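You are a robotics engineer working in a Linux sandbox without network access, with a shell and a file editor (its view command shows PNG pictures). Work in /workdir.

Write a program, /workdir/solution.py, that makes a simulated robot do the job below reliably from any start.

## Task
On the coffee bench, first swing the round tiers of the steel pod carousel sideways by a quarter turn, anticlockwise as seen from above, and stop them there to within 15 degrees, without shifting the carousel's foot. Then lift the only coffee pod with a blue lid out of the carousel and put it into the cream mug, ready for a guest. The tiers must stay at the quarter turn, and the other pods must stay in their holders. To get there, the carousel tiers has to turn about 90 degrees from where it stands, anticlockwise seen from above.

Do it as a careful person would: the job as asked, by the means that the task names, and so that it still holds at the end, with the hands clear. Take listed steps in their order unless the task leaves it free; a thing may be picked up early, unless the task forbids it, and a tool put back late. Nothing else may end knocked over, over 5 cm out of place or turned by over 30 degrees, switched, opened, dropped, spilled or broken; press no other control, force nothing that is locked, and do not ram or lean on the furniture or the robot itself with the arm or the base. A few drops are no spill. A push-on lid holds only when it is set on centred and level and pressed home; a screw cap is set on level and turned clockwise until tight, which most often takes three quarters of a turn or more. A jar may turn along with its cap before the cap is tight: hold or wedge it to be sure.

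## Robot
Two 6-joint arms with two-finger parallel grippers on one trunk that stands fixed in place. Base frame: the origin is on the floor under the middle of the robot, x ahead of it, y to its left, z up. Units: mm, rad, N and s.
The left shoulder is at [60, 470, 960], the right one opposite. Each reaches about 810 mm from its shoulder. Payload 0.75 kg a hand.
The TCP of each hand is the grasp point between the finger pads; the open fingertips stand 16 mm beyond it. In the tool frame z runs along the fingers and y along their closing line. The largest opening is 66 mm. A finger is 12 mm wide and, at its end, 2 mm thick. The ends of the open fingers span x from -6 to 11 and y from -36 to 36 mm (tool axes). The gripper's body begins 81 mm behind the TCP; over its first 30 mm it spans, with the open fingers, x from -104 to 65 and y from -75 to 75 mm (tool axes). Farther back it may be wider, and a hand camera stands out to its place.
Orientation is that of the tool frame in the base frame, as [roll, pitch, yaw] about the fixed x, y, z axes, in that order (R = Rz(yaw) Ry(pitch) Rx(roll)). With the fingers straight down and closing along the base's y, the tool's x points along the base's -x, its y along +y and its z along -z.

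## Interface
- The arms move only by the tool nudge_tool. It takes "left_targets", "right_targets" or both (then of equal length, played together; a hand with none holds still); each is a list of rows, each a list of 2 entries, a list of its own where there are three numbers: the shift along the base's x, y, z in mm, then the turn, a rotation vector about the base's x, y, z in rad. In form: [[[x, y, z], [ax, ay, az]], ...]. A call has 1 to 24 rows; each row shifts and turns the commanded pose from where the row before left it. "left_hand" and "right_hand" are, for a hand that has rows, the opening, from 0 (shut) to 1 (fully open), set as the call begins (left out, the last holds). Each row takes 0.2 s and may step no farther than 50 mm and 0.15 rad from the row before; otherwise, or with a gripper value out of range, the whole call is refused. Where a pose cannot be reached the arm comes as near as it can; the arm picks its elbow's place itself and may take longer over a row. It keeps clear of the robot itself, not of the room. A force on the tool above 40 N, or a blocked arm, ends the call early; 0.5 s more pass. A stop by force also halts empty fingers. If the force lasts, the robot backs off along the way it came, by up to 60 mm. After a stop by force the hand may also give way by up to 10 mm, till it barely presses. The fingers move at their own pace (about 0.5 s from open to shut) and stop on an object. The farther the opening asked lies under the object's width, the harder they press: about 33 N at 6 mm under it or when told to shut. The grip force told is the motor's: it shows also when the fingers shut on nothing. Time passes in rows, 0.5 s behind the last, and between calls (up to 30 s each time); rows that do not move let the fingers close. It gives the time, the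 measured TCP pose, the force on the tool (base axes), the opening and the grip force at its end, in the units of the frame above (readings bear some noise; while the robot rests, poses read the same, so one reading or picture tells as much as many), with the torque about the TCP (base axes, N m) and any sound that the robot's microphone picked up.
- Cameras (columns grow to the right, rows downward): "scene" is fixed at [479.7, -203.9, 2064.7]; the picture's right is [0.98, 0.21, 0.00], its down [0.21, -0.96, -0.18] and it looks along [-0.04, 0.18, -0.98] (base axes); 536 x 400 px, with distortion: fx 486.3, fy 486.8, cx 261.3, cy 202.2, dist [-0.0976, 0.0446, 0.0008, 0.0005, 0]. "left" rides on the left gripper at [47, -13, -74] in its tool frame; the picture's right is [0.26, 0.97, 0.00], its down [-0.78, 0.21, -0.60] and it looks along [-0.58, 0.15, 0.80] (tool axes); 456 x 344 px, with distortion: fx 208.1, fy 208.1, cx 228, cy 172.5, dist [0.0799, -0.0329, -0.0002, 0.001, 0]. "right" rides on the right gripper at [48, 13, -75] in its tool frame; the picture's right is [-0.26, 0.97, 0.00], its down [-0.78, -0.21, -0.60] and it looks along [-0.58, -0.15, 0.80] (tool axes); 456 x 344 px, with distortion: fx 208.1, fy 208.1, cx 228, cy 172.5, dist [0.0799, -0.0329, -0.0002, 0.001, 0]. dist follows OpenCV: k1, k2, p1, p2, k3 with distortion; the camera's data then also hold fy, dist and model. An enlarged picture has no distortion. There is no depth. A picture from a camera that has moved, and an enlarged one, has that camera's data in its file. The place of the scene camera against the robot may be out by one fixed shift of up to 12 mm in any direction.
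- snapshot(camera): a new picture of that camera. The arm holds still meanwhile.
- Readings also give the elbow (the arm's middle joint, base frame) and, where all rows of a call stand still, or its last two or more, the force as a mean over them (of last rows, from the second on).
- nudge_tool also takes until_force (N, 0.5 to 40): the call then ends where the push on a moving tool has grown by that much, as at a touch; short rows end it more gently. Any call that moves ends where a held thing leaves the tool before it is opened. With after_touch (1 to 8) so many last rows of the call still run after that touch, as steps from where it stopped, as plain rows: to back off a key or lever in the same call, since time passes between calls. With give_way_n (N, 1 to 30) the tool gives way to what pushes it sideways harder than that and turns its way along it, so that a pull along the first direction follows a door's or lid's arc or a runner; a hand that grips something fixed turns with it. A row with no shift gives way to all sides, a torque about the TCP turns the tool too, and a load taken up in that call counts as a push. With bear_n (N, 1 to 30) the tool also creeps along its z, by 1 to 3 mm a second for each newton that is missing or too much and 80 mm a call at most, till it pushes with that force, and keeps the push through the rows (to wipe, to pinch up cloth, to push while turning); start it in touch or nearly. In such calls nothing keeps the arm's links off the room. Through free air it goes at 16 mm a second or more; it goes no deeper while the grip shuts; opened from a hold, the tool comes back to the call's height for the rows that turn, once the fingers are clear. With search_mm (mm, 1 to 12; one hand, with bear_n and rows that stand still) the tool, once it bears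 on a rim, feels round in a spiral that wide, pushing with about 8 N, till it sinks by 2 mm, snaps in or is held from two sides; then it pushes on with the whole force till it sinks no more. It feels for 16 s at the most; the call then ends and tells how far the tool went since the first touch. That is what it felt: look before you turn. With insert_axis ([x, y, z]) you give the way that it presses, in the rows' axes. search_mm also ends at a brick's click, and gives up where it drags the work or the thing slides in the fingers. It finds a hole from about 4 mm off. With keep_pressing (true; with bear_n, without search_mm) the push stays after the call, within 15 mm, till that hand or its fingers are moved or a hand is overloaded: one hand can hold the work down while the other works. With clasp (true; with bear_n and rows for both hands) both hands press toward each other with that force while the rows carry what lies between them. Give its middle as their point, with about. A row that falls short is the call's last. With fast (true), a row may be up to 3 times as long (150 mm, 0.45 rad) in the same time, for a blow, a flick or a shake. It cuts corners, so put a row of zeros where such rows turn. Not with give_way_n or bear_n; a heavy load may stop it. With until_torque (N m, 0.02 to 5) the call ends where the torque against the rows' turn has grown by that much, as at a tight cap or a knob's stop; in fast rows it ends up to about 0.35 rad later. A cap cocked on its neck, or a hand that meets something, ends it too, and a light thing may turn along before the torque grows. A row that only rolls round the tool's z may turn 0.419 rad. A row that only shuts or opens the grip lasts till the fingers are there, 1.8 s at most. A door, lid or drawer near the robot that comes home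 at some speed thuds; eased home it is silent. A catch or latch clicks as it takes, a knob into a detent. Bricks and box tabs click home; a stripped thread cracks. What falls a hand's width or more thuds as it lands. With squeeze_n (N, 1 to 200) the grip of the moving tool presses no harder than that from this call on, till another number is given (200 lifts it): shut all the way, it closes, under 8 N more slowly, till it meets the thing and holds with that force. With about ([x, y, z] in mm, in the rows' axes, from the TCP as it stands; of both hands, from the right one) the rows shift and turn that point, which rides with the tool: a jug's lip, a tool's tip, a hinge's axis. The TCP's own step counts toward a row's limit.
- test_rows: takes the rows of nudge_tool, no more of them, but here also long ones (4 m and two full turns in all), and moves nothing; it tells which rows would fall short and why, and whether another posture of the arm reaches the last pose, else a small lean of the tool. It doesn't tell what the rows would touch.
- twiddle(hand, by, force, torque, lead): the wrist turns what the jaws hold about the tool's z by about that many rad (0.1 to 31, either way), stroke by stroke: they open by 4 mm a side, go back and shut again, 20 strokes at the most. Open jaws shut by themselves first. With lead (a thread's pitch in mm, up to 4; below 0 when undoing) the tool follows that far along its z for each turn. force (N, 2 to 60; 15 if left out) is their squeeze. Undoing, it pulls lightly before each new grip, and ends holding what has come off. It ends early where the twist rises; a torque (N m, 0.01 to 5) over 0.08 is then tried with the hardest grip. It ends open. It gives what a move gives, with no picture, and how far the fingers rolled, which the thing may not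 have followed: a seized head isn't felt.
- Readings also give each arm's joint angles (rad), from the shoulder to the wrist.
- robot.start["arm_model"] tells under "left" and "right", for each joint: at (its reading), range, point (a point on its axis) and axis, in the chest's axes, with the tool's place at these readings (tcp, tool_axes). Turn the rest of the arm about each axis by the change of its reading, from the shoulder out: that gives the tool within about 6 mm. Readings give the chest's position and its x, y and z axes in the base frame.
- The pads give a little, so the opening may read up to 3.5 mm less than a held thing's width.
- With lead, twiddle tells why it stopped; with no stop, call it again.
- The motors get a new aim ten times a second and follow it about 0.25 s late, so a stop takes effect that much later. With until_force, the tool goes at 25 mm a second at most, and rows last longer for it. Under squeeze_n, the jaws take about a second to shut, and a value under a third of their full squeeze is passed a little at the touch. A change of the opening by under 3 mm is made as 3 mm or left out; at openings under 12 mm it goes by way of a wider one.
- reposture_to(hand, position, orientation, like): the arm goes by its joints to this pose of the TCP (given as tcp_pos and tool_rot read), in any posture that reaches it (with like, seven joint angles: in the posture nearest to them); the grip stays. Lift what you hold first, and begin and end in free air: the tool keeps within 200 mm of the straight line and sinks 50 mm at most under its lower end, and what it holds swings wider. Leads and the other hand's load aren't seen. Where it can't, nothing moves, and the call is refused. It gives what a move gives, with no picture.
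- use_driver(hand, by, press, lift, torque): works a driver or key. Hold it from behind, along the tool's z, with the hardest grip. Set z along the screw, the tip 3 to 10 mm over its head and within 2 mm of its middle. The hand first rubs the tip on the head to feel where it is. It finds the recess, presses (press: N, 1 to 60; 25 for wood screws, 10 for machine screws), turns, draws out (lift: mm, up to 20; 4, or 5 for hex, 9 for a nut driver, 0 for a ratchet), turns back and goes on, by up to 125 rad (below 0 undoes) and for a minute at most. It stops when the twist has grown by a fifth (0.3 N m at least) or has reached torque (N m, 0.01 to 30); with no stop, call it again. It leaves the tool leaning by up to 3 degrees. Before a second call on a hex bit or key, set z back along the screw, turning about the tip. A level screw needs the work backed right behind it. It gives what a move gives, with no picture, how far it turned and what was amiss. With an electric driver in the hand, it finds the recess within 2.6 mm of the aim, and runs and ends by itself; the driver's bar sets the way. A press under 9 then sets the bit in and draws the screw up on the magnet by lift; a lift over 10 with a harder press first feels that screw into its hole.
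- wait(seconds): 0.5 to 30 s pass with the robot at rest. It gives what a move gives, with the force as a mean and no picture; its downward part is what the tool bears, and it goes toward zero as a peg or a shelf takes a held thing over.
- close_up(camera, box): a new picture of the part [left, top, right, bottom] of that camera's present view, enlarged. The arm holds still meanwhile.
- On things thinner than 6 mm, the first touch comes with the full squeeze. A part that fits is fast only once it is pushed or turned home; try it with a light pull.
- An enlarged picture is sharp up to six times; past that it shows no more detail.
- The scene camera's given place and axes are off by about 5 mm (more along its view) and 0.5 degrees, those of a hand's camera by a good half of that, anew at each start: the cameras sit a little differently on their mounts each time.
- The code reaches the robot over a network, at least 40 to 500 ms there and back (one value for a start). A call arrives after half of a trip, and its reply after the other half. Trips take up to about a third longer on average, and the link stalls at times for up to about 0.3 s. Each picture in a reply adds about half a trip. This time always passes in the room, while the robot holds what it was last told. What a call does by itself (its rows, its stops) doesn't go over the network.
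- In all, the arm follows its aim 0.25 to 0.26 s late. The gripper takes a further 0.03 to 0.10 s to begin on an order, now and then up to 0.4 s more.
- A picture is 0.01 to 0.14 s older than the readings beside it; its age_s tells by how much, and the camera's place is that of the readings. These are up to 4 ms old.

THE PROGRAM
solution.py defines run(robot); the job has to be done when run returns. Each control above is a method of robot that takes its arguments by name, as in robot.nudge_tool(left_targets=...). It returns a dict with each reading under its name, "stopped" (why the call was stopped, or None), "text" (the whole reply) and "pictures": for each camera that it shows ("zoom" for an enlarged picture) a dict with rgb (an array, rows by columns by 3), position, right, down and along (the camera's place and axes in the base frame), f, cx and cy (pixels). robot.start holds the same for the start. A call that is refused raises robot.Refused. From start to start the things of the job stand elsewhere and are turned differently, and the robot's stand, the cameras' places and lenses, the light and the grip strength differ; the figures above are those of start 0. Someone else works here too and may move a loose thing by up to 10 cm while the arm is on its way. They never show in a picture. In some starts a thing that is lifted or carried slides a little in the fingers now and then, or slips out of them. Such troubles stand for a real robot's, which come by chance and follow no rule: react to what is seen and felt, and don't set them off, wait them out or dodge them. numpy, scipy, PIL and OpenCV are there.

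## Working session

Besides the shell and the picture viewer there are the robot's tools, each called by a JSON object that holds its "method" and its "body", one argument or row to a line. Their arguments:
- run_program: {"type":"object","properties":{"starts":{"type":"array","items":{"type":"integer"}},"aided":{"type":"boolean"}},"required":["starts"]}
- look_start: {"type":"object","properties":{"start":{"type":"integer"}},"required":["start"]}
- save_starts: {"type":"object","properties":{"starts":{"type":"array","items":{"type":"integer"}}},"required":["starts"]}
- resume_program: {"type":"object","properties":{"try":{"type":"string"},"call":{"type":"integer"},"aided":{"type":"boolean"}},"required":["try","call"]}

Start 0 reads:
time: 0.0
left_tcp_pos: [300.2, 469.8, 1158.7]
left_tool_rot: [-3.141, -0.002, -3.14]
left_wrist_force: [0.2, -0.5, -0.4]
left_moment: [0.04, -0.01, -0.01]
left_grip_width: 66.0
left_gripper_force: 0.1
left_joint angles: [0.002, -0.339, 0.0, 1.585, 0.0, 1.899, 0.002]
left_elbow: [17.0, 469.9, 1262.9]
right_tcp_pos: [300.5, -470.5, 1157.7]
right_tool_rot: [-3.14, -0.009, -3.14]
right_wrist_force: [0.6, 0.4, 0.7]
right_moment: [0.01, -0.04, 0.0]
right_grip_width: 66.0
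right_gripper_force: 0.1
right_joint angles: [0.0, -0.335, 0.0, 1.585, -0.002, 1.901, -0.003]
right_elbow: [17.8, -469.9, 1263.0]
chest position: [0.0, -0.0, 959.9]
chest axes: [[1.0, 0.0, 0.0], [0.0, 1.0, 0.0], [0.0, 0.0, 1.0]]
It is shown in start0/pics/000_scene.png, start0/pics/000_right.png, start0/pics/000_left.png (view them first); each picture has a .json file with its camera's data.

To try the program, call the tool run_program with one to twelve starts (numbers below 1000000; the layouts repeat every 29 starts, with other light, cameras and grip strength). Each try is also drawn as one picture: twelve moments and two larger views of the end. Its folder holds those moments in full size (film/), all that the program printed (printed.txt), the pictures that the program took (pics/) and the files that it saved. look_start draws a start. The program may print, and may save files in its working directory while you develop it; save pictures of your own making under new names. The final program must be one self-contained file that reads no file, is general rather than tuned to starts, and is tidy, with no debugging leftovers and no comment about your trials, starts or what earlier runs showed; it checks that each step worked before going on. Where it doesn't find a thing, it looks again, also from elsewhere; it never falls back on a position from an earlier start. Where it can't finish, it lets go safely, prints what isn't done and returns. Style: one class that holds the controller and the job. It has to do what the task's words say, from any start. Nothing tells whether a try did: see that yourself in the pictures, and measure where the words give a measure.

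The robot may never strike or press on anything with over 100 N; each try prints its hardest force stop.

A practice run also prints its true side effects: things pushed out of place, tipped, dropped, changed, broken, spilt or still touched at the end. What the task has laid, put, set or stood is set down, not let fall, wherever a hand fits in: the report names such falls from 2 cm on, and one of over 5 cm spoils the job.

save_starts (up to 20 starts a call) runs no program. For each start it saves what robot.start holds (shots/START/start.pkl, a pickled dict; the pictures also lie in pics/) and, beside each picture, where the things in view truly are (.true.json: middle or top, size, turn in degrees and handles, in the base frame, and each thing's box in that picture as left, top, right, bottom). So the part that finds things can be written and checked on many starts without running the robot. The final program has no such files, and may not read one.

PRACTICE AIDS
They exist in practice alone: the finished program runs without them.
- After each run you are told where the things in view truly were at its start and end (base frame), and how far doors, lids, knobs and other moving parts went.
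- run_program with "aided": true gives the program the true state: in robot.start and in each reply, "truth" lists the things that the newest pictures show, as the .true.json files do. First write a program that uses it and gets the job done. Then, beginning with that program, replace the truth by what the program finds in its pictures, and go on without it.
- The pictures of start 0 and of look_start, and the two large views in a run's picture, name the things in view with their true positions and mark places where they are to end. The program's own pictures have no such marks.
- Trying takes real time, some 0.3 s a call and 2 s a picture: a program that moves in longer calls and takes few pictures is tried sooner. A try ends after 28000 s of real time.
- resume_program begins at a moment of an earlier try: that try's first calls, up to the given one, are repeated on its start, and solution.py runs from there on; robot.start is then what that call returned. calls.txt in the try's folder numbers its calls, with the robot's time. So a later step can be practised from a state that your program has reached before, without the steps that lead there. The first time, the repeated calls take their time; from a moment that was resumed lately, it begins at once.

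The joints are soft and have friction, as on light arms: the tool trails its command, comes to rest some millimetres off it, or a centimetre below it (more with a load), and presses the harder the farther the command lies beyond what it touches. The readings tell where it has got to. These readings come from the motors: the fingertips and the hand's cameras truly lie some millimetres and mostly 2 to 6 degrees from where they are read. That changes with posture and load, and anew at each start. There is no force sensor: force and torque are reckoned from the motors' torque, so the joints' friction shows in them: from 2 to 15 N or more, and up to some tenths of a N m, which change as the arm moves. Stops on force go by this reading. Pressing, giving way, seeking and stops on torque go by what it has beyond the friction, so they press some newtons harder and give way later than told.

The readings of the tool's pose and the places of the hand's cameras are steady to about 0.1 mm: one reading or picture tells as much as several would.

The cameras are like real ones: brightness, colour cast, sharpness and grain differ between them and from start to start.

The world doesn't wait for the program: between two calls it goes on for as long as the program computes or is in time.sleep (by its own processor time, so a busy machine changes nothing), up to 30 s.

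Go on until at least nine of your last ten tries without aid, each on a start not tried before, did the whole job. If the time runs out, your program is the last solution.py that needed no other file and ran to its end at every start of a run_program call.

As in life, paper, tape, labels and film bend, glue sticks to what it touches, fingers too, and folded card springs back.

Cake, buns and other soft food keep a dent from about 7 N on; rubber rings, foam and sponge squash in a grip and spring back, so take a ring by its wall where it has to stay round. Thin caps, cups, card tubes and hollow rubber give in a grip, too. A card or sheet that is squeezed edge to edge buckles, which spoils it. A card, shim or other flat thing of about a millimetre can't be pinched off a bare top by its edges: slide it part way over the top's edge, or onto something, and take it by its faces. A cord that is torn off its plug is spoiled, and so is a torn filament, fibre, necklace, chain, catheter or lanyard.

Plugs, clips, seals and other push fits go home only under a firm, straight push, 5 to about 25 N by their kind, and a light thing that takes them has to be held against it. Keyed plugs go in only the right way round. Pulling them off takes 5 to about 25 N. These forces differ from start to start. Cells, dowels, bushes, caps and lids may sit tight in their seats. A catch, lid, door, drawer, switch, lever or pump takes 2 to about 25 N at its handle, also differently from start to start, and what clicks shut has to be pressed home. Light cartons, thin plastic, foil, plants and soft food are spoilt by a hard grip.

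```bash
cd /workdir; ls -laR . | head -50; cat start0/pics/*.json
```

```text
.:
total 16
drwxr-xr-x  4 agent agent 4096 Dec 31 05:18 .
drwxr-xr-x 22 root  root  4096 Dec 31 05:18 ..
drwxr-xr-x  2 agent agent 4096 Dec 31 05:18 pics
drwxr-xr-x  3 agent agent 4096 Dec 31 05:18 start0

./pics:
total 8
drwxr-xr-x 2 agent agent 4096 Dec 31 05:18 .
drwxr-xr-x 4 agent agent 4096 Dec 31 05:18 ..

./start0:
total 12
drwxr-xr-x 3 agent agent 4096 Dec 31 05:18 .
drwxr-xr-x 4 agent agent 4096 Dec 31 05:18 ..
drwxr-xr-x 2 agent agent 4096 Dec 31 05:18 pics

./start0/pics:
total 752
drwxr-xr-x 2 agent agent   4096 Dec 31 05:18 .
drwxr-xr-x 3 agent agent   4096 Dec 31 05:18 ..
-rw-r--r-- 1 agent agent    273 Jan  1  1970 000_left.json
-rw-r--r-- 1 agent agent 188322 Jan  1  1970 000_left.png
-rw-r--r-- 1 agent agent    277 Jan  1  1970 000_right.json
-rw-r--r-- 1 agent agent 246226 Jan  1  1970 000_right.png
-rw-r--r-- 1 agent agent    271 Jan  1  1970 000_scene.json
-rw-r--r-- 1 agent agent 308696 Jan  1  1970 000_scene.png
{"position": [253.7, 457.6, 1232.5], "right": [-0.2579, 0.9662, 0.0009], "down": [0.7765, 0.2067, 0.5952], "along": [0.575, 0.1542, -0.8036], "f": 208.1, "cx": 228.0, "cy": 172.5, "fy": 208.1, "dist": [0.0799, -0.0329, -0.0002, 0.001, 0], "model": "radial", "age_s": 0.039}{"position": [251.7, -457.6, 1232.4], "right": [0.2551, 0.9669, -0.0046], "down": [0.7812, -0.2033, 0.5903], "along": [0.5699, -0.1542, -0.8071], "f": 208.1, "cx": 228.0, "cy": 172.5, "fy": 208.1, "dist": [0.0799, -0.0329, -0.0002, 0.001, 0], "model": "radial", "age_s": 0.041}{"position": [479.7, -203.9, 2064.7], "right": [0.9773, 0.2119, 0.0], "down": [0.2083, -0.9606, -0.1842], "along": [-0.039, 0.18, -0.9829], "f": 486.3, "cx": 261.3, "cy": 202.2, "fy": 486.8, "dist": [-0.0976, 0.0446, 0.0008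, 0.0005, 0], "model": "radial", "age_s": 0.054}
```

View /workdir/start0/pics/000_scene.png

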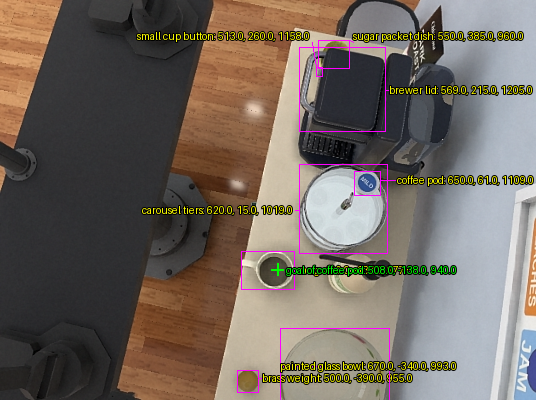

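View /workdir/start0/pics/000_right.png

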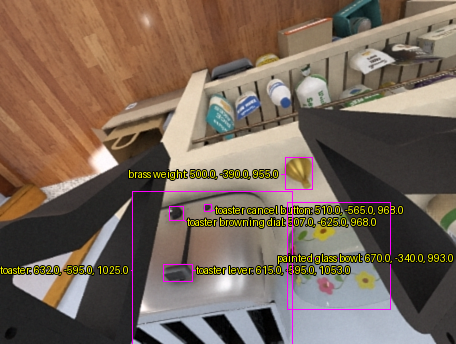

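View /workdir/start0/pics/000_left.png

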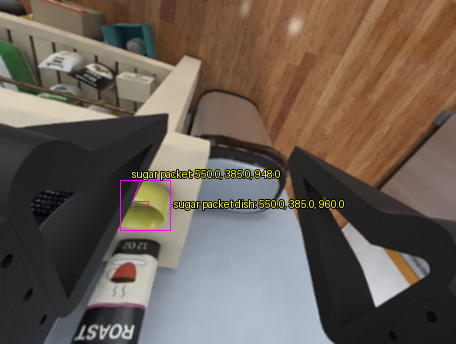

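{"method": "save_starts", "body": {
  "starts": [0,1,2,3,4,5,6,7,8,9,10,11,12,13,14,15,16,17,18,19]
}}

```text
shots/0: start.pkl, pics/000_scene.true.json, pics/000_right.true.json, pics/000_left.true.json
shots/1: start.pkl, pics/000_scene.true.json, pics/000_right.true.json, pics/000_left.true.json
shots/2: start.pkl, pics/000_scene.true.json, pics/000_right.true.json, pics/000_left.true.json
shots/3: start.pkl, pics/000_scene.true.json, pics/000_right.true.json, pics/000_left.true.json
shots/4: start.pkl, pics/000_scene.true.json, pics/000_right.true.json, pics/000_left.true.json
shots/5: start.pkl, pics/000_scene.true.json, pics/000_right.true.json, pics/000_left.true.json
shots/6: start.pkl, pics/000_scene.true.json, pics/000_right.true.json, pics/000_left.true.json
shots/7: start.pkl, pics/000_scene.true.json, pics/000_right.true.json, pics/000_left.true.json
shots/8: start.pkl, pics/000_scene.true.json, pics/000_right.true.json, pics/000_left.true.json
shots/9: start.pkl, pics/000_scene.true.json, pics/000_right.true.json, pics/000_left.true.json
shots/10: start.pkl, pics/000_scene.true.json, pics/000_right.true.json, pics/000_left.true.json
shots/11: start.pkl, pics/000_scene.true.json, pics/000_right.true.json, pics/000_left.true.json
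shots/12: start.pkl, pics/000_scene.true.json, pics/000_right.true.json, pics/000_left.true.json
shots/13: start.pkl, pics/000_scene.true.json, pics/000_right.true.json, pics/000_left.true.json
shots/14: start.pkl, pics/000_scene.true.json, pics/000_right.true.json, pics/000_left.true.json
shots/15: start.pkl, pics/000_scene.true.json, pics/000_right.true.json, pics/000_left.true.json
shots/16: start.pkl, pics/000_scene.true.json, pics/000_right.true.json, pics/000_left.true.json
shots/17: start.pkl, pics/000_scene.true.json, pics/000_right.true.json, pics/000_left.true.json
shots/18: start.pkl, pics/000_scene.true.json, pics/000_right.true.json, pics/000_left.true.json
shots/19: start.pkl, pics/000_scene.true.json, pics/000_right.true.json, pics/000_left.true.json
```

{"method": "look_start", "body": {
  "start": 1
}}

```text
time: 0.0
left_tcp_pos: [282.0, 214.0, 1215.8]
left_tool_rot: [3.136, -0.007, 3.14]
left_wrist_force: [0.2, 0.2, 0.3]
left_moment: [0.01, -0.04, 0.01]
left_grip_width: 65.9
left_gripper_force: 0.1
left_joint angles: [0.855, 0.099, 0.0, 0.897, 0.002, 2.154, 0.853]
left_elbow: [117.9, 402.9, 1253.0]
right_tcp_pos: [300.6, -470.3, 1158.3]
right_tool_rot: [-3.14, -0.007, -3.142]
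right_wrist_force: [0.6, 0.2, 0.4]
right_moment: [-0.01, -0.04, 0.01]
right_grip_width: 65.9
right_gripper_force: 0.0
right_joint angles: [0.0, -0.335, 0.0, 1.583, -0.002, 1.901, -0.002]
right_elbow: [18.0, -470.2, 1263.1]
chest position: [0.1, -0.1, 959.9]
chest axes: [[1.0, 0.0, 0.0], [0.0, 1.0, 0.0], [0.0, 0.0, 1.0]]
pictures: runs/002_start1/pics/000_scene.png, runs/002_start1/pics/000_right.png, runs/002_start1/pics/000_left.png
```

```bash
cd /workdir; cat shots/0/pics/000_scene.true.json; echo; python3 -c "
import pickle
d=pickle.load(open('shots/0/start.pkl','rb'))
for k,v in d.items():
    if k!='pictures': print(k,':',v)
for k,v in d['pictures'].items():
    print(k,{a:b for a,b in v.items() if a!='rgb'})
"; nproc; python3 -V; python3 -c "import cv2,scipy,numpy;print(cv2.__version__,scipy.__version__,numpy.__version__)"; pip list 2>/dev/null
```

```text
{"time_s": 0.0, "things": [{"name": "carousel tiers", "centre": [620.0, 15.0, 1019.0], "handles": [[538.0, 15.0, 1087.0]], "moves": "turns", "axis": [0.0, 0.0, 1.0], "pivot": [620.0, 15.0, 1030.0], "now": 0.0, "shut_open": [0.0, 360.0], "box": [299, 164, 387, 253]}, {"name": "coffee pod", "centre": [650.0, 61.0, 1109.0], "size": [50.0, 50.0, 44.0], "yaw": -30.0, "tilt": 0, "foot_top_z": [1087.0, 1131.0], "box": [354, 171, 380, 195]}, {"name": "mug", "centre": [490.0, -137.0, 977.0], "size": [116.0, 78.0, 95.0], "yaw": 178.0, "tilt": 0, "foot_top_z": [930.0, 1025.0], "handles": [[437.0, -135.0, 985.0]], "box": [241, 251, 294, 289]}, {"name": "small cup button", "centre": [513.0, 260.0, 1158.0], "handles": [[510.0, 260.0, 1158.0]], "moves": "slides", "axis": [1.0, 0.0, 0.0], "now": -0.0, "shut_open": [0.0, 3.0], "box": [316, 67, 322, 76]}, {"name": "toaster cancel button", "centre": [510.0, -565.0, 968.0], "handles":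 [[509.0, -565.0, 968.0]], "moves": "slides", "axis": [1.0, 0.0, 0.0], "now": -0.0, "shut_open": [0.0, 2.0]}, {"name": "brass weight", "centre": [500.0, -390.0, 955.0], "size": [48.0, 48.0, 50.0], "yaw": -90.0, "tilt": 0, "foot_top_z": [930.0, 980.0], "box": [237, 370, 258, 392]}, {"name": "toaster browning dial", "centre": [507.0, -625.0, 968.0], "handles": [[506.0, -625.0, 968.0]], "moves": "turns", "axis": [1.0, 0.0, 0.0], "pivot": [513.0, -625.0, 968.0], "now": 100.0, "shut_open": [0.0, 250.0]}, {"name": "sugar packet dish", "centre": [550.0, 385.0, 960.0], "size": [104.0, 69.0, 60.0], "yaw": -90.0, "tilt": 0, "foot_top_z": [930.0, 990.0], "box": [318, 40, 349, 68]}, {"name": "sugar packet", "centre": [550.0, 385.0, 948.0], "size": [52.0, 30.0, 5.0], "yaw": -82.0, "tilt": 0, "foot_top_z": [946.0, 951.0]}, {"name": "toaster lever", "centre": [615.0, -595.0, 1053.0], "handles": [[497.0, -595.0, 1093.0]], "moves": "slides", "axis": [0.0, 0.0, -1.0], "now": -0.0, "shut_open": [0.0, 76.0]}, {"name": "brewer lid", "centre": [569.0, 215.0, 1205.0], "handles": [[490.0, 215.0, 1210.0]], "moves": "turns", "axis": [0.0, 1.0, 0.0], "pivot": [628.0, 215.0, 1215.0], "now": -0.0, "shut_open": [0.0, 80.0], "box": [299, 47, 385, 131]}, {"name": "toaster", "centre": [632.0, -595.0, 1025.0], "size": [270.0, 240.0, 190.0], "yaw": -90.0, "tilt": 0, "foot_top_z": [930.0, 1120.0]}, {"name": "painted glass bowl", "centre": [670.0, -340.0, 993.0], "size": [220.0, 209.0, 126.0], "yaw": -90.0, "tilt": 0, "foot_top_z": [930.0, 1056.0], "box": [280, 328, 389, 411]}]}
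stopped : None
text : time: 0.0
left_tcp_pos: [300.2, 469.8, 1158.7]
left_tool_rot: [-3.141, -0.002, -3.14]
left_wrist_force: [0.2, -0.5, -0.4]
left_moment: [0.04, -0.01, -0.01]
left_grip_width: 66.0
left_gripper_force: 0.1
left_joint angles: [0.002, -0.339, 0.0, 1.585, 0.0, 1.899, 0.002]
left_elbow: [17.0, 469.9, 1262.9]
right_tcp_pos: [300.5, -470.5, 1157.7]
right_tool_rot: [-3.14, -0.009, -3.14]
right_wrist_force: [0.6, 0.4, 0.7]
right_moment: [0.01, -0.04, 0.0]
right_grip_width: 66.0
right_gripper_force: 0.1
right_joint angles: [0.0, -0.335, 0.0, 1.585, -0.002, 1.901, -0.003]
right_elbow: [17.8, -469.9, 1263.0]
chest position: [0.0, -0.0, 959.9]
chest axes: [[1.0, 0.0, 0.0], [0.0, 1.0, 0.0], [0.0, 0.0, 1.0]]
time : 0.0
left_tcp_pos : [300.2, 469.8, 1158.7]
left_tool_rot : [-3.141, -0.002, -3.14]
left_wrist_force : [0.2, -0.5, -0.4]
left_moment : [0.04, -0.01, -0.01]
left_grip_width : 66.0
left_gripper_force : 0.1
left_joint angles : [0.002, -0.339, 0.0, 1.585, 0.0, 1.899, 0.002]
left_elbow : [17.0, 469.9, 1262.9]
right_tcp_pos : [300.5, -470.5, 1157.7]
right_tool_rot : [-3.14, -0.009, -3.14]
right_wrist_force : [0.6, 0.4, 0.7]
right_moment : [0.01, -0.04, 0.0]
right_grip_width : 66.0
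right_gripper_force : 0.1
right_joint angles : [0.0, -0.335, 0.0, 1.585, -0.002, 1.901, -0.003]
right_elbow : [17.8, -469.9, 1263.0]
chest position : [0.0, -0.0, 959.9]
chest axes : [[1.0, 0.0, 0.0], [0.0, 1.0, 0.0], [0.0, 0.0, 1.0]]
arm_model : {'left': {'at': [0.00105, -0.33824, 0.0, 1.58458, -0.00087, 1.89839, 0.00227], 'range': [[-3.05433, 3.05433], [-1.81514, 1.22173], [0.0, 0.0], [0.03491, 3.10669], [-3.05433, 3.05433], [-1.8326, 2.19911], [-3.05433, 3.05433]], 'point': [[60.0, 470.0, -48.1], [60.0, 470.0, 0.0], [60.0, 470.0, 0.0], [16.6, 470.0, 302.8], [206.2, 469.9, 366.5], [301.0, 469.8, 398.4], [300.6, 469.8, 293.7]], 'axis': [[0.0, 0.0, -1.0], [0.001, 1.0, 0.0], [0.0, 0.0, 0.0], [0.001, 1.0, 0.0], [-0.9478, 0.0009, -0.3188], [0.0007, 1.0, 0.0008], [0.0032, -0.0008, 1.0]], 'slides': [False, False, False, False, False, False, False], 'tcp': [300.4, 469.9, 198.7], 'tool_axes': [[-1.0, -0.0024, 0.0024], [-0.0024, 1.0, 0.0008], [-0.0024, 0.0008, -1.0]]}, 'right': {'at': [0.0, -0.33475, 0.0, 1.58458, -0.00192, 1.90136, -0.00297], 'range': [[-3.05433, 3.05433], [-1.81514, 1.22173], [0.0, 0.0], [0.03491, 3.10669], [-3.05433, 3.05433], [-1.8326, 2.19911], [-3.05433, 3.05433]], 'point': [[60.0, -470.0, -48.0], [60.0, -470.0, 0.0], [60.0, -470.0, 0.0], [17.7, -470.0, 302.9], [207.5, -470.0, 366.0], [302.4, -470.0, 397.5], [301.4, -470.2, 292.8]], 'axis': [[0.0, 0.0, 1.0], [0.0, 1.0, 0.0], [0.0, 0.0, 0.0], [0.0, 1.0, 0.0], [0.949, 0.0, 0.3154], [0.0006, 1.0, -0.0018], [-0.0098, -0.0018, -1.0]], 'slides': [False, False, False, False, False, False, False], 'tcp': [300.5, -470.4, 197.8], 'tool_axes': [[-1.0, -0.0017, 0.009], [-0.0017, 1.0, -0.0018], [-0.009, -0.0018, -1.0]]}}
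scene {'position': array([ 479.7, -203.9, 2064.7]), 'right': array([0.9773, 0.2119, 0.    ]), 'down': array([ 0.2083, -0.9606, -0.1842]), 'along': array([-0.039 ,  0.18  , -0.9829]), 'f': 486.3, 'cx': 261.3, 'cy': 202.2, 'fy': 486.8, 'dist': array([-0.0976,  0.0446,  0.0008,  0.0005,  0.    ]), 'model': 'radial', 'age_s': 0.054}
right {'position': array([ 251.7, -457.6, 1232.4]), 'right': array([ 0.2551,  0.9669, -0.0046]), 'down': array([ 0.7812, -0.2033,  0.5903]), 'along': array([ 0.5699, -0.1542, -0.8071]), 'f': 208.1, 'cx': 228.0, 'cy': 172.5, 'fy': 208.1, 'dist': array([ 0.0799, -0.0329, -0.0002,  0.001 ,  0.    ]), 'model': 'radial', 'age_s': 0.041}
left {'position': array([ 253.7,  457.6, 1232.5]), 'right': array([-2.579e-01,  9.662e-01,  9.000e-04]), 'down': array([0.7765, 0.2067, 0.5952]), 'along': array([ 0.575 ,  0.1542, -0.8036]), 'f': 208.1, 'cx': 228.0, 'cy': 172.5, 'fy': 208.1, 'dist': array([ 0.0799, -0.0329, -0.0002,  0.001 ,  0.    ]), 'model': 'radial', 'age_s': 0.039}
2
Python 3.13.15
4.12.0 1.16.1 2.3.5
```

View /workdir/runs/002_start1/pics/000_scene.png

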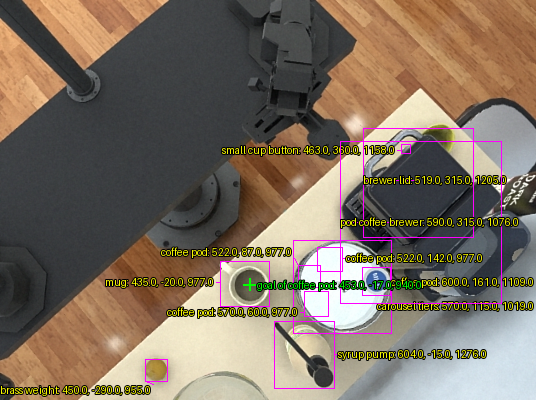

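```bash
cd /workdir; cat > /tmp/m.py <<'E'
import pickle,json,numpy as np,cv2
ims=[]
for s in range(20):
    d=pickle.load(open(f'shots/{s}/start.pkl','rb'))
    im=d['pictures']['scene']['rgb'][:,:,::-1].copy()
    cv2.putText(im,str(s),(5,25),0,0.8,(0,255,255),2)
    ims.append(im)
    T={}
    print('--',s,d['pictures']['scene']['position'],d['pictures']['scene']['f'],d['left_tcp_pos'],d['right_tcp_pos'],d['chest position'])
    seen=set()
    for c in ['scene','left','right']:
        for t in json.load(open(f'shots/{s}/pics/000_{c}.true.json'))['things']:
            k=(t['name'],tuple(t['centre']))
            if k in seen: continue
            seen.add(k)
            if any(w in t['name'] for w in ['toaster ','button','sugar packet','brewer lid']): continue
            print('   ',t['name'],t['centre'],t.get('size'),t.get('yaw'),t.get('handles'),t.get('now'))
for i in range(0,20,6):
    a=ims[i:i+6]
    while len(a)<6:a.append(a[0]*0)
    cv2.imwrite(f'pics/all{i//6}.png',np.vstack([np.hstack(a[:3]),np.hstack(a[3:])]))
E
python3 /tmp/m.py
```

```text
-- 0 [ 479.7 -203.9 2064.7] 486.3 [300.2, 469.8, 1158.7] [300.5, -470.5, 1157.7] [0.0, -0.0, 959.9]
    carousel tiers [620.0, 15.0, 1019.0] None None [[538.0, 15.0, 1087.0]] 0.0
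    coffee pod [650.0, 61.0, 1109.0] [50.0, 50.0, 44.0] -30.0 None None
    mug [490.0, -137.0, 977.0] [116.0, 78.0, 95.0] 178.0 [[437.0, -135.0, 985.0]] None
    brass weight [500.0, -390.0, 955.0] [48.0, 48.0, 50.0] -90.0 None None
    toaster [632.0, -595.0, 1025.0] [270.0, 240.0, 190.0] -90.0 None None
    painted glass bowl [670.0, -340.0, 993.0] [220.0, 209.0, 126.0] -90.0 None None
-- 1 [ 456.9   17.  1996.7] 486.3 [282.0, 214.0, 1215.8] [300.6, -470.3, 1158.3] [0.1, -0.1, 959.9]
    carousel tiers [570.0, 115.0, 1019.0] None None [[488.0, 115.0, 1087.0]] 0.0
    coffee pod [600.0, 161.0, 1109.0] [50.0, 50.0, 44.0] -30.0 None None
    mug [435.0, -20.0, 977.0] [116.0, 78.0, 95.0] -171.0 [[382.0, -28.0, 985.0]] None
    brass weight [450.0, -290.0, 955.0] [48.0, 48.0, 50.0] -90.0 None None
    toaster [582.0, -495.0, 1025.0] [270.0, 240.0, 190.0] -90.0 None None
    coffee pod [522.0, 142.0, 977.0] [50.0, 50.0, 44.0] 150.0 None None
    coffee pod [522.0, 87.0, 977.0] [50.0, 50.0, 44.0] -150.0 None None
    pod coffee brewer [590.0, 315.0, 1076.0] [184.0, 276.0, 292.0] -90.0 None None
    syrup pump [604.0, -15.0, 1276.0] None None [[620.0, -15.0, 1295.0]] -0.0
    coffee pod [570.0, 60.0, 977.0] [50.0, 50.0, 44.0] -90.0 None None
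-- 2 [ 594.9 -107.7 2045.4] 411.2 [300.2, 469.9, 1158.1] [300.5, -470.2, 1158.1] [0.1, -0.1, 960.0]
    carousel tiers [570.0, 65.0, 1019.0] None None [[488.0, 65.0, 1087.0]] 0.0
    coffee pod [600.0, 111.0, 1109.0] [50.0, 50.0, 44.0] -30.0 None None
    mug [464.0, -101.0, 977.0] [116.0, 78.0, 95.0] -163.0 [[413.0, -117.0, 985.0]] None
    brass weight [450.0, -340.0, 955.0] [48.0, 48.0, 50.0] -90.0 None None
    toaster [582.0, -545.0, 1025.0] [270.0, 240.0, 190.0] -90.0 None None
    pod coffee brewer [590.0, 265.0, 1076.0] [184.0, 276.0, 292.0] -90.0 None None
    dark roast pouch [680.0, 435.0, 1065.0] [110.0, 63.0, 270.0] -80.0 None None
    painted glass bowl [620.0, -290.0, 993.0] [220.0, 209.0, 126.0] -90.0 None None
    brewer water tank [681.0, 265.0, 1132.0] [164.0, 82.0, 165.0] -90.0 None None
-- 3 [ 656.3 -222.1 1976.9] 402.7 [284.0, 212.5, 1215.6] [300.4, -469.8, 1158.4] [0.1, -0.2, 960.1]
    carousel tiers [620.0, 115.0, 1019.0] None None [[538.0, 115.0, 1087.0]] 0.0
    coffee pod [650.0, 161.0, 1109.0] [50.0, 50.0, 44.0] -30.0 None None
    mug [530.0, -59.0, 977.0] [116.0, 78.0, 95.0] -12.0 [[582.0, -70.0, 985.0]] None
    brass weight [500.0, -290.0, 955.0] [48.0, 48.0, 50.0] -90.0 None None
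    toaster [632.0, -495.0, 1025.0] [270.0, 240.0, 190.0] -90.0 None None
    coffee pod [572.0, 142.0, 977.0] [50.0, 50.0, 44.0] 150.0 None None
    coffee pod [572.0, 87.0, 977.0] [50.0, 50.0, 44.0] -150.0 None None
    pod coffee brewer [640.0, 315.0, 1076.0] [184.0, 276.0, 292.0] -90.0 None None
    coffee pod [620.0, 60.0, 977.0] [50.0, 50.0, 44.0] -90.0 None None
    syrup pump [654.0, -15.0, 1276.0] None None [[670.0, -15.0, 1295.0]] -0.0
-- 4 [ 556.7 -148.5 1990.5] 486.3 [292.9, 199.6, 1215.3] [300.3, -470.2, 1158.8] [-0.0, -0.0, 960.1]
    carousel tiers [520.0, 115.0, 1019.0] None None [[438.0, 115.0, 1087.0]] 0.0
    coffee pod [550.0, 161.0, 1109.0] [50.0, 50.0, 44.0] -30.0 None None
    mug [393.0, -119.0, 977.0] [116.0, 78.0, 95.0] -106.0 [[379.0, -171.0, 985.0]] None
    toaster [532.0, -495.0, 1025.0] [270.0, 240.0, 190.0] -90.0 None None
    coffee pod [472.0, 142.0, 977.0] [50.0, 50.0, 44.0] 150.0 None None
    brass weight [400.0, -290.0, 955.0] [48.0, 48.0, 50.0] -90.0 None None
    coffee pod [472.0, 87.0, 977.0] [50.0, 50.0, 44.0] -150.0 None None
    pod coffee brewer [540.0, 315.0, 1076.0] [184.0, 276.0, 292.0] -90.0 None None
    syrup pump [554.0, -15.0, 1276.0] None None [[570.0, -15.0, 1295.0]] -0.0
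    coffee pod [520.0, 60.0, 977.0] [50.0, 50.0, 44.0] -90.0 None None
    pod carousel [520.0, 115.0, 1037.0] [140.0, 140.0, 215.0] -90.0 None None
-- 5 [ 548.5 -153.9 1989.1] 486.3 [285.8, 209.8, 1215.5] [300.6, -470.3, 1158.1] [0.0, -0.0, 959.8]
    carousel tiers [520.0, 115.0, 1019.0] None None [[438.0, 115.0, 1087.0]] 0.0
    coffee pod [550.0, 161.0, 1109.0] [50.0, 50.0, 44.0] -30.0 None None
    mug [388.0, -115.0, 977.0] [116.0, 78.0, 95.0] -100.0 [[379.0, -167.0, 985.0]] None
    toaster [532.0, -495.0, 1025.0] [270.0, 240.0, 190.0] -90.0 None None
    brass weight [400.0, -290.0, 955.0] [48.0, 48.0, 50.0] -90.0 None None
    coffee pod [472.0, 142.0, 977.0] [50.0, 50.0, 44.0] 150.0 None None
    coffee pod [472.0, 87.0, 977.0] [50.0, 50.0, 44.0] -150.0 None None
    pod coffee brewer [540.0, 315.0, 1076.0] [184.0, 276.0, 292.0] -90.0 None None
    syrup pump [554.0, -15.0, 1276.0] None None [[570.0, -15.0, 1295.0]] -0.0
    coffee pod [520.0, 60.0, 977.0] [50.0, 50.0, 44.0] -90.0 None None
    pod carousel [520.0, 115.0, 1037.0] [140.0, 140.0, 215.0] -90.0 None None
-- 6 [ 297.8 -218.  1981. ] 486.3 [297.8, 193.2, 1213.9] [300.8, -470.4, 1158.0] [-0.1, 0.0, 960.1]
    carousel tiers [570.0, 65.0, 1019.0] None None [[488.0, 65.0, 1087.0]] 0.0
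    coffee pod [600.0, 111.0, 1109.0] [50.0, 50.0, 44.0] -30.0 None None
    mug [433.0, -106.0, 977.0] [116.0, 78.0, 95.0] -129.0 [[399.0, -147.0, 985.0]] None
    brass weight [450.0, -340.0, 955.0] [48.0, 48.0, 50.0] -90.0 None None
    toaster [582.0, -545.0, 1025.0] [270.0, 240.0, 190.0] -90.0 None None
    coffee pod [522.0, 92.0, 977.0] [50.0, 50.0, 44.0] 150.0 None None
    pod coffee brewer [590.0, 265.0, 1076.0] [184.0, 276.0, 292.0] -90.0 None None
    coffee pod [522.0, 37.0, 977.0] [50.0, 50.0, 44.0] -150.0 None None
    brewer water tank [681.0, 265.0, 1132.0] [164.0, 82.0, 165.0] -90.0 None None
    coffee pod [570.0, 10.0, 977.0] [50.0, 50.0, 44.0] -90.0 None None
-- 7 [ 665.8 -260.4 2019.8] 448.8 [300.1, 470.3, 1158.5] [300.4, -469.9, 1158.3] [0.1, -0.1, 960.0]
    carousel tiers [620.0, 65.0, 1019.0] None None [[538.0, 65.0, 1087.0]] 0.0
    coffee pod [650.0, 111.0, 1109.0] [50.0, 50.0, 44.0] -30.0 None None
    mug [491.0, -103.0, 977.0] [116.0, 78.0, 95.0] -162.0 [[440.0, -119.0, 985.0]] None
    brass weight [500.0, -340.0, 955.0] [48.0, 48.0, 50.0] -90.0 None None
    toaster [632.0, -545.0, 1025.0] [270.0, 240.0, 190.0] -90.0 None None
    pod coffee brewer [640.0, 265.0, 1076.0] [184.0, 276.0, 292.0] -90.0 None None
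    painted glass bowl [670.0, -290.0, 993.0] [220.0, 209.0, 126.0] -90.0 None None
    dark roast pouch [730.0, 435.0, 1065.0] [110.0, 63.0, 270.0] -80.0 None None
-- 8 [ 452.1   59.4 1983.1] 386.6 [284.2, 212.8, 1215.5] [300.6, -470.3, 1158.6] [-0.2, 0.1, 960.1]
    carousel tiers [520.0, 115.0, 1019.0] None None [[438.0, 115.0, 1087.0]] 0.0
    coffee pod [550.0, 161.0, 1109.0] [50.0, 50.0, 44.0] -30.0 None None
    mug [383.0, -108.0, 977.0] [116.0, 78.0, 95.0] 68.0 [[402.0, -59.0, 985.0]] None
    toaster [532.0, -495.0, 1025.0] [270.0, 240.0, 190.0] -90.0 None None
    brass weight [400.0, -290.0, 955.0] [48.0, 48.0, 50.0] -90.0 None None
    coffee pod [472.0, 142.0, 977.0] [50.0, 50.0, 44.0] 150.0 None None
    coffee pod [472.0, 87.0, 977.0] [50.0, 50.0, 44.0] -150.0 None None
    pod coffee brewer [540.0, 315.0, 1076.0] [184.0, 276.0, 292.0] -90.0 None None
    syrup pump [554.0, -15.0, 1276.0] None None [[570.0, -15.0, 1295.0]] -0.0
    coffee pod [520.0, 60.0, 977.0] [50.0, 50.0, 44.0] -90.0 None None
    brewer water tank [631.0, 315.0, 1132.0] [164.0, 82.0, 165.0] -90.0 None None
-- 9 [ 614.6 -133.  2038.2] 486.3 [300.5, 469.6, 1158.4] [300.7, -470.3, 1157.9] [-0.0, 0.1, 959.9]
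    carousel tiers [570.0, 65.0, 1019.0] None None [[488.0, 65.0, 1087.0]] 0.0
    coffee pod [600.0, 111.0, 1109.0] [50.0, 50.0, 44.0] -30.0 None None
    mug [441.0, -119.0, 977.0] [116.0, 78.0, 95.0] 178.0 [[388.0, -118.0, 985.0]] None
    brass weight [450.0, -340.0, 955.0] [48.0, 48.0, 50.0] -90.0 None None
    toaster [582.0, -545.0, 1025.0] [270.0, 240.0, 190.0] -90.0 None None
    pod coffee brewer [590.0, 265.0, 1076.0] [184.0, 276.0, 292.0] -90.0 None None
    dark roast pouch [680.0, 435.0, 1065.0] [110.0, 63.0, 270.0] -80.0 None None
    painted glass bowl [620.0, -290.0, 993.0] [220.0, 209.0, 126.0] -90.0 None None
    brewer water tank [681.0, 265.0, 1132.0] [164.0, 82.0, 165.0] -90.0 None None
-- 10 [  80.3  -46.3 1977. ] 374.9 [291.5, 201.5, 1215.4] [300.6, -470.1, 1158.7] [-0.1, -0.0, 959.9]
    carousel tiers [520.0, 115.0, 1019.0] None None [[438.0, 115.0, 1087.0]] 0.0
    coffee pod [550.0, 161.0, 1109.0] [50.0, 50.0, 44.0] -30.0 None None
    mug [421.0, -55.0, 977.0] [116.0, 78.0, 95.0] 93.0 [[418.0, -2.0, 985.0]] None
    toaster [532.0, -495.0, 1025.0] [270.0, 240.0, 190.0] -90.0 None None
    brass weight [400.0, -290.0, 955.0] [48.0, 48.0, 50.0] -90.0 None None
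    coffee pod [472.0, 142.0, 977.0] [50.0, 50.0, 44.0] 150.0 None None
    coffee pod [472.0, 87.0, 977.0] [50.0, 50.0, 44.0] -150.0 None None
    pod coffee brewer [540.0, 315.0, 1076.0] [184.0, 276.0, 292.0] -90.0 None None
    syrup pump [554.0, -15.0, 1276.0] None None [[570.0, -15.0, 1295.0]] -0.0
    coffee pod [520.0, 60.0, 977.0] [50.0, 50.0, 44.0] -90.0 None None
    pod carousel [520.0, 115.0, 1037.0] [140.0, 140.0, 215.0] -90.0 None None
-- 11 [ 626.2   27.9 2044.8] 393.6 [300.2, 470.0, 1158.0] [300.2, -469.7, 1158.2] [-0.0, 0.1, 960.0]
    carousel tiers [570.0, 115.0, 1019.0] None None [[488.0, 115.0, 1087.0]] 0.0
    coffee pod [600.0, 161.0, 1109.0] [50.0, 50.0, 44.0] -30.0 None None
    mug [452.0, -63.0, 977.0] [116.0, 78.0, 95.0] -13.0 [[505.0, -75.0, 985.0]] None
    brass weight [450.0, -290.0, 955.0] [48.0, 48.0, 50.0] -90.0 None None
    toaster [582.0, -495.0, 1025.0] [270.0, 240.0, 190.0] -90.0 None None
    pod coffee brewer [590.0, 315.0, 1076.0] [184.0, 276.0, 292.0] -90.0 None None
    dark roast pouch [680.0, 485.0, 1065.0] [110.0, 63.0, 270.0] -80.0 None None
    brewer water tank [681.0, 315.0, 1132.0] [164.0, 82.0, 165.0] -90.0 None None
    painted glass bowl [620.0, -240.0, 993.0] [220.0, 209.0, 126.0] -90.0 None None
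    coffee pod [522.0, 142.0, 977.0] [50.0, 50.0, 44.0] 150.0 None None
-- 12 [ 342.8  -84.8 2073.7] 486.3 [300.1, 470.1, 1158.0] [300.7, -470.4, 1158.0] [0.1, -0.0, 960.1]
    carousel tiers [570.0, 65.0, 1019.0] None None [[488.0, 65.0, 1087.0]] 0.0
    coffee pod [600.0, 111.0, 1109.0] [50.0, 50.0, 44.0] -30.0 None None
    mug [452.0, -105.0, 977.0] [116.0, 78.0, 95.0] -80.0 [[462.0, -157.0, 985.0]] None
    brass weight [450.0, -340.0, 955.0] [48.0, 48.0, 50.0] -90.0 None None
    toaster [582.0, -545.0, 1025.0] [270.0, 240.0, 190.0] -90.0 None None
    pod coffee brewer [590.0, 265.0, 1076.0] [184.0, 276.0, 292.0] -90.0 None None
    painted glass bowl [620.0, -290.0, 993.0] [220.0, 209.0, 126.0] -90.0 None None
    dark roast pouch [680.0, 435.0, 1065.0] [110.0, 63.0, 270.0] -80.0 None None
    brewer water tank [681.0, 265.0, 1132.0] [164.0, 82.0, 165.0] -90.0 None None
-- 13 [ 432.9 -109.9 2062.1] 486.3 [300.2, 469.9, 1158.3] [300.5, -470.2, 1158.2] [-0.2, 0.1, 959.9]
    carousel tiers [520.0, 15.0, 1019.0] None None [[438.0, 15.0, 1087.0]] 0.0
    coffee pod [550.0, 61.0, 1109.0] [50.0, 50.0, 44.0] -30.0 None None
    mug [383.0, -138.0, 977.0] [116.0, 78.0, 95.0] -150.0 [[337.0, -165.0, 985.0]] None
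    brass weight [400.0, -390.0, 955.0] [48.0, 48.0, 50.0] -90.0 None None
    toaster [532.0, -595.0, 1025.0] [270.0, 240.0, 190.0] -90.0 None None
    painted glass bowl [570.0, -340.0, 993.0] [220.0, 209.0, 126.0] -90.0 None None
    dark roast pouch [630.0, 385.0, 1065.0] [110.0, 63.0, 270.0] -80.0 None None
    pod coffee brewer [540.0, 215.0, 1076.0] [184.0, 276.0, 292.0] -90.0 None None
    brewer water tank [631.0, 215.0, 1132.0] [164.0, 82.0, 165.0] -90.0 None None
-- 14 [ 544.  -118.4 1983. ] 425.2 [244.2, 157.3, 1214.1] [300.4, -469.4, 1158.4] [-0.1, 0.0, 960.0]
    carousel tiers [570.0, 65.0, 1019.0] None None [[488.0, 65.0, 1087.0]] 0.0
    coffee pod [600.0, 111.0, 1109.0] [50.0, 50.0, 44.0] -30.0 None None
    mug [456.0, -98.0, 977.0] [116.0, 78.0, 95.0] -86.0 [[460.0, -151.0, 985.0]] None
    brass weight [450.0, -340.0, 955.0] [48.0, 48.0, 50.0] -90.0 None None
    toaster [582.0, -545.0, 1025.0] [270.0, 240.0, 190.0] -90.0 None None
    coffee pod [522.0, 92.0, 977.0] [50.0, 50.0, 44.0] 150.0 None None
    coffee pod [522.0, 37.0, 977.0] [50.0, 50.0, 44.0] -150.0 None None
    painted glass bowl [620.0, -290.0, 993.0] [220.0, 209.0, 126.0] -90.0 None None
    pod coffee brewer [590.0, 265.0, 1076.0] [184.0, 276.0, 292.0] -90.0 None None
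    syrup pump [604.0, -65.0, 1276.0] None None [[620.0, -65.0, 1295.0]] -0.0
-- 15 [  79.6 -245.4 1977.1] 469.0 [293.8, 198.6, 1215.1] [300.8, -469.9, 1158.4] [-0.0, 0.1, 959.9]
    carousel tiers [520.0, 115.0, 1019.0] None None [[438.0, 115.0, 1087.0]] 0.0
    coffee pod [550.0, 161.0, 1109.0] [50.0, 50.0, 44.0] -30.0 None None
    mug [386.0, -90.0, 977.0] [116.0, 78.0, 95.0] 7.0 [[439.0, -84.0, 985.0]] None
    toaster [532.0, -495.0, 1025.0] [270.0, 240.0, 190.0] -90.0 None None
    brass weight [400.0, -290.0, 955.0] [48.0, 48.0, 50.0] -90.0 None None
    coffee pod [472.0, 142.0, 977.0] [50.0, 50.0, 44.0] 150.0 None None
    coffee pod [472.0, 87.0, 977.0] [50.0, 50.0, 44.0] -150.0 None None
    pod coffee brewer [540.0, 315.0, 1076.0] [184.0, 276.0, 292.0] -90.0 None None
    syrup pump [554.0, -15.0, 1276.0] None None [[570.0, -15.0, 1295.0]] -0.0
    coffee pod [520.0, 60.0, 977.0] [50.0, 50.0, 44.0] -90.0 None None
    pod carousel [520.0, 115.0, 1037.0] [140.0, 140.0, 215.0] -90.0 None None
-- 16 [ 356.6 -453.7 1949. ] 486.3 [245.4, 156.2, 1213.9] [300.3, -470.5, 1158.5] [-0.0, 0.0, 959.9]
    carousel tiers [570.0, 65.0, 1019.0] None None [[488.0, 65.0, 1087.0]] 0.0
    coffee pod [600.0, 111.0, 1109.0] [50.0, 50.0, 44.0] -30.0 None None
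    mug [458.0, -82.0, 977.0] [116.0, 78.0, 95.0] -19.0 [[509.0, -99.0, 985.0]] None
    toaster [582.0, -545.0, 1025.0] [270.0, 240.0, 190.0] -90.0 None None
    coffee pod [522.0, 92.0, 977.0] [50.0, 50.0, 44.0] 150.0 None None
    coffee pod [522.0, 37.0, 977.0] [50.0, 50.0, 44.0] -150.0 None None
    painted glass bowl [620.0, -290.0, 993.0] [220.0, 209.0, 126.0] -90.0 None None
    pod coffee brewer [590.0, 265.0, 1076.0] [184.0, 276.0, 292.0] -90.0 None None
    syrup pump [604.0, -65.0, 1276.0] None None [[620.0, -65.0, 1295.0]] -0.0
    coffee pod [570.0, 10.0, 977.0] [50.0, 50.0, 44.0] -90.0 None None
-- 17 [ 634.4   74.5 2037.3] 397.2 [300.4, 470.5, 1158.5] [300.6, -470.0, 1158.8] [-0.1, 0.1, 959.9]
    carousel tiers [570.0, 115.0, 1019.0] None None [[488.0, 115.0, 1087.0]] 0.0
    coffee pod [600.0, 161.0, 1109.0] [50.0, 50.0, 44.0] -30.0 None None
    mug [439.0, -107.0, 977.0] [116.0, 78.0, 95.0] 7.0 [[492.0, -100.0, 985.0]] None
    brass weight [450.0, -290.0, 955.0] [48.0, 48.0, 50.0] -90.0 None None
    toaster [582.0, -495.0, 1025.0] [270.0, 240.0, 190.0] -90.0 None None
    pod coffee brewer [590.0, 315.0, 1076.0] [184.0, 276.0, 292.0] -90.0 None None
    dark roast pouch [680.0, 485.0, 1065.0] [110.0, 63.0, 270.0] -80.0 None None
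    brewer water tank [681.0, 315.0, 1132.0] [164.0, 82.0, 165.0] -90.0 None None
    painted glass bowl [620.0, -240.0, 993.0] [220.0, 209.0, 126.0] -90.0 None None
-- 18 [ 623.8 -166.2 2007. ] 473.2 [300.4, 470.1, 1158.5] [300.5, -470.0, 1158.1] [-0.1, 0.1, 959.9]
    carousel tiers [520.0, 65.0, 1019.0] None None [[438.0, 65.0, 1087.0]] 0.0
    coffee pod [550.0, 111.0, 1109.0] [50.0, 50.0, 44.0] -30.0 None None
    mug [413.0, -104.0, 977.0] [116.0, 78.0, 95.0] -171.0 [[360.0, -112.0, 985.0]] None
    brass weight [400.0, -340.0, 955.0] [48.0, 48.0, 50.0] -90.0 None None
    toaster [532.0, -545.0, 1025.0] [270.0, 240.0, 190.0] -90.0 None None
    pod coffee brewer [540.0, 265.0, 1076.0] [184.0, 276.0, 292.0] -90.0 None None
    dark roast pouch [630.0, 435.0, 1065.0] [110.0, 63.0, 270.0] -80.0 None None
    painted glass bowl [570.0, -290.0, 993.0] [220.0, 209.0, 126.0] -90.0 None None
    brewer water tank [631.0, 265.0, 1132.0] [164.0, 82.0, 165.0] -90.0 None None
-- 19 [ 689.9 -193.7 2029.1] 439.9 [300.5, 470.4, 1158.5] [300.7, -470.1, 1158.1] [0.0, -0.0, 960.2]
    carousel tiers [620.0, 65.0, 1019.0] None None [[538.0, 65.0, 1087.0]] 0.0
    coffee pod [650.0, 111.0, 1109.0] [50.0, 50.0, 44.0] -30.0 None None
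    mug [487.0, -119.0, 977.0] [116.0, 78.0, 95.0] 115.0 [[465.0, -70.0, 985.0]] None
    brass weight [500.0, -340.0, 955.0] [48.0, 48.0, 50.0] -90.0 None None
    toaster [632.0, -545.0, 1025.0] [270.0, 240.0, 190.0] -90.0 None None
    pod coffee brewer [640.0, 265.0, 1076.0] [184.0, 276.0, 292.0] -90.0 None None
    painted glass bowl [670.0, -290.0, 993.0] [220.0, 209.0, 126.0] -90.0 None None
```

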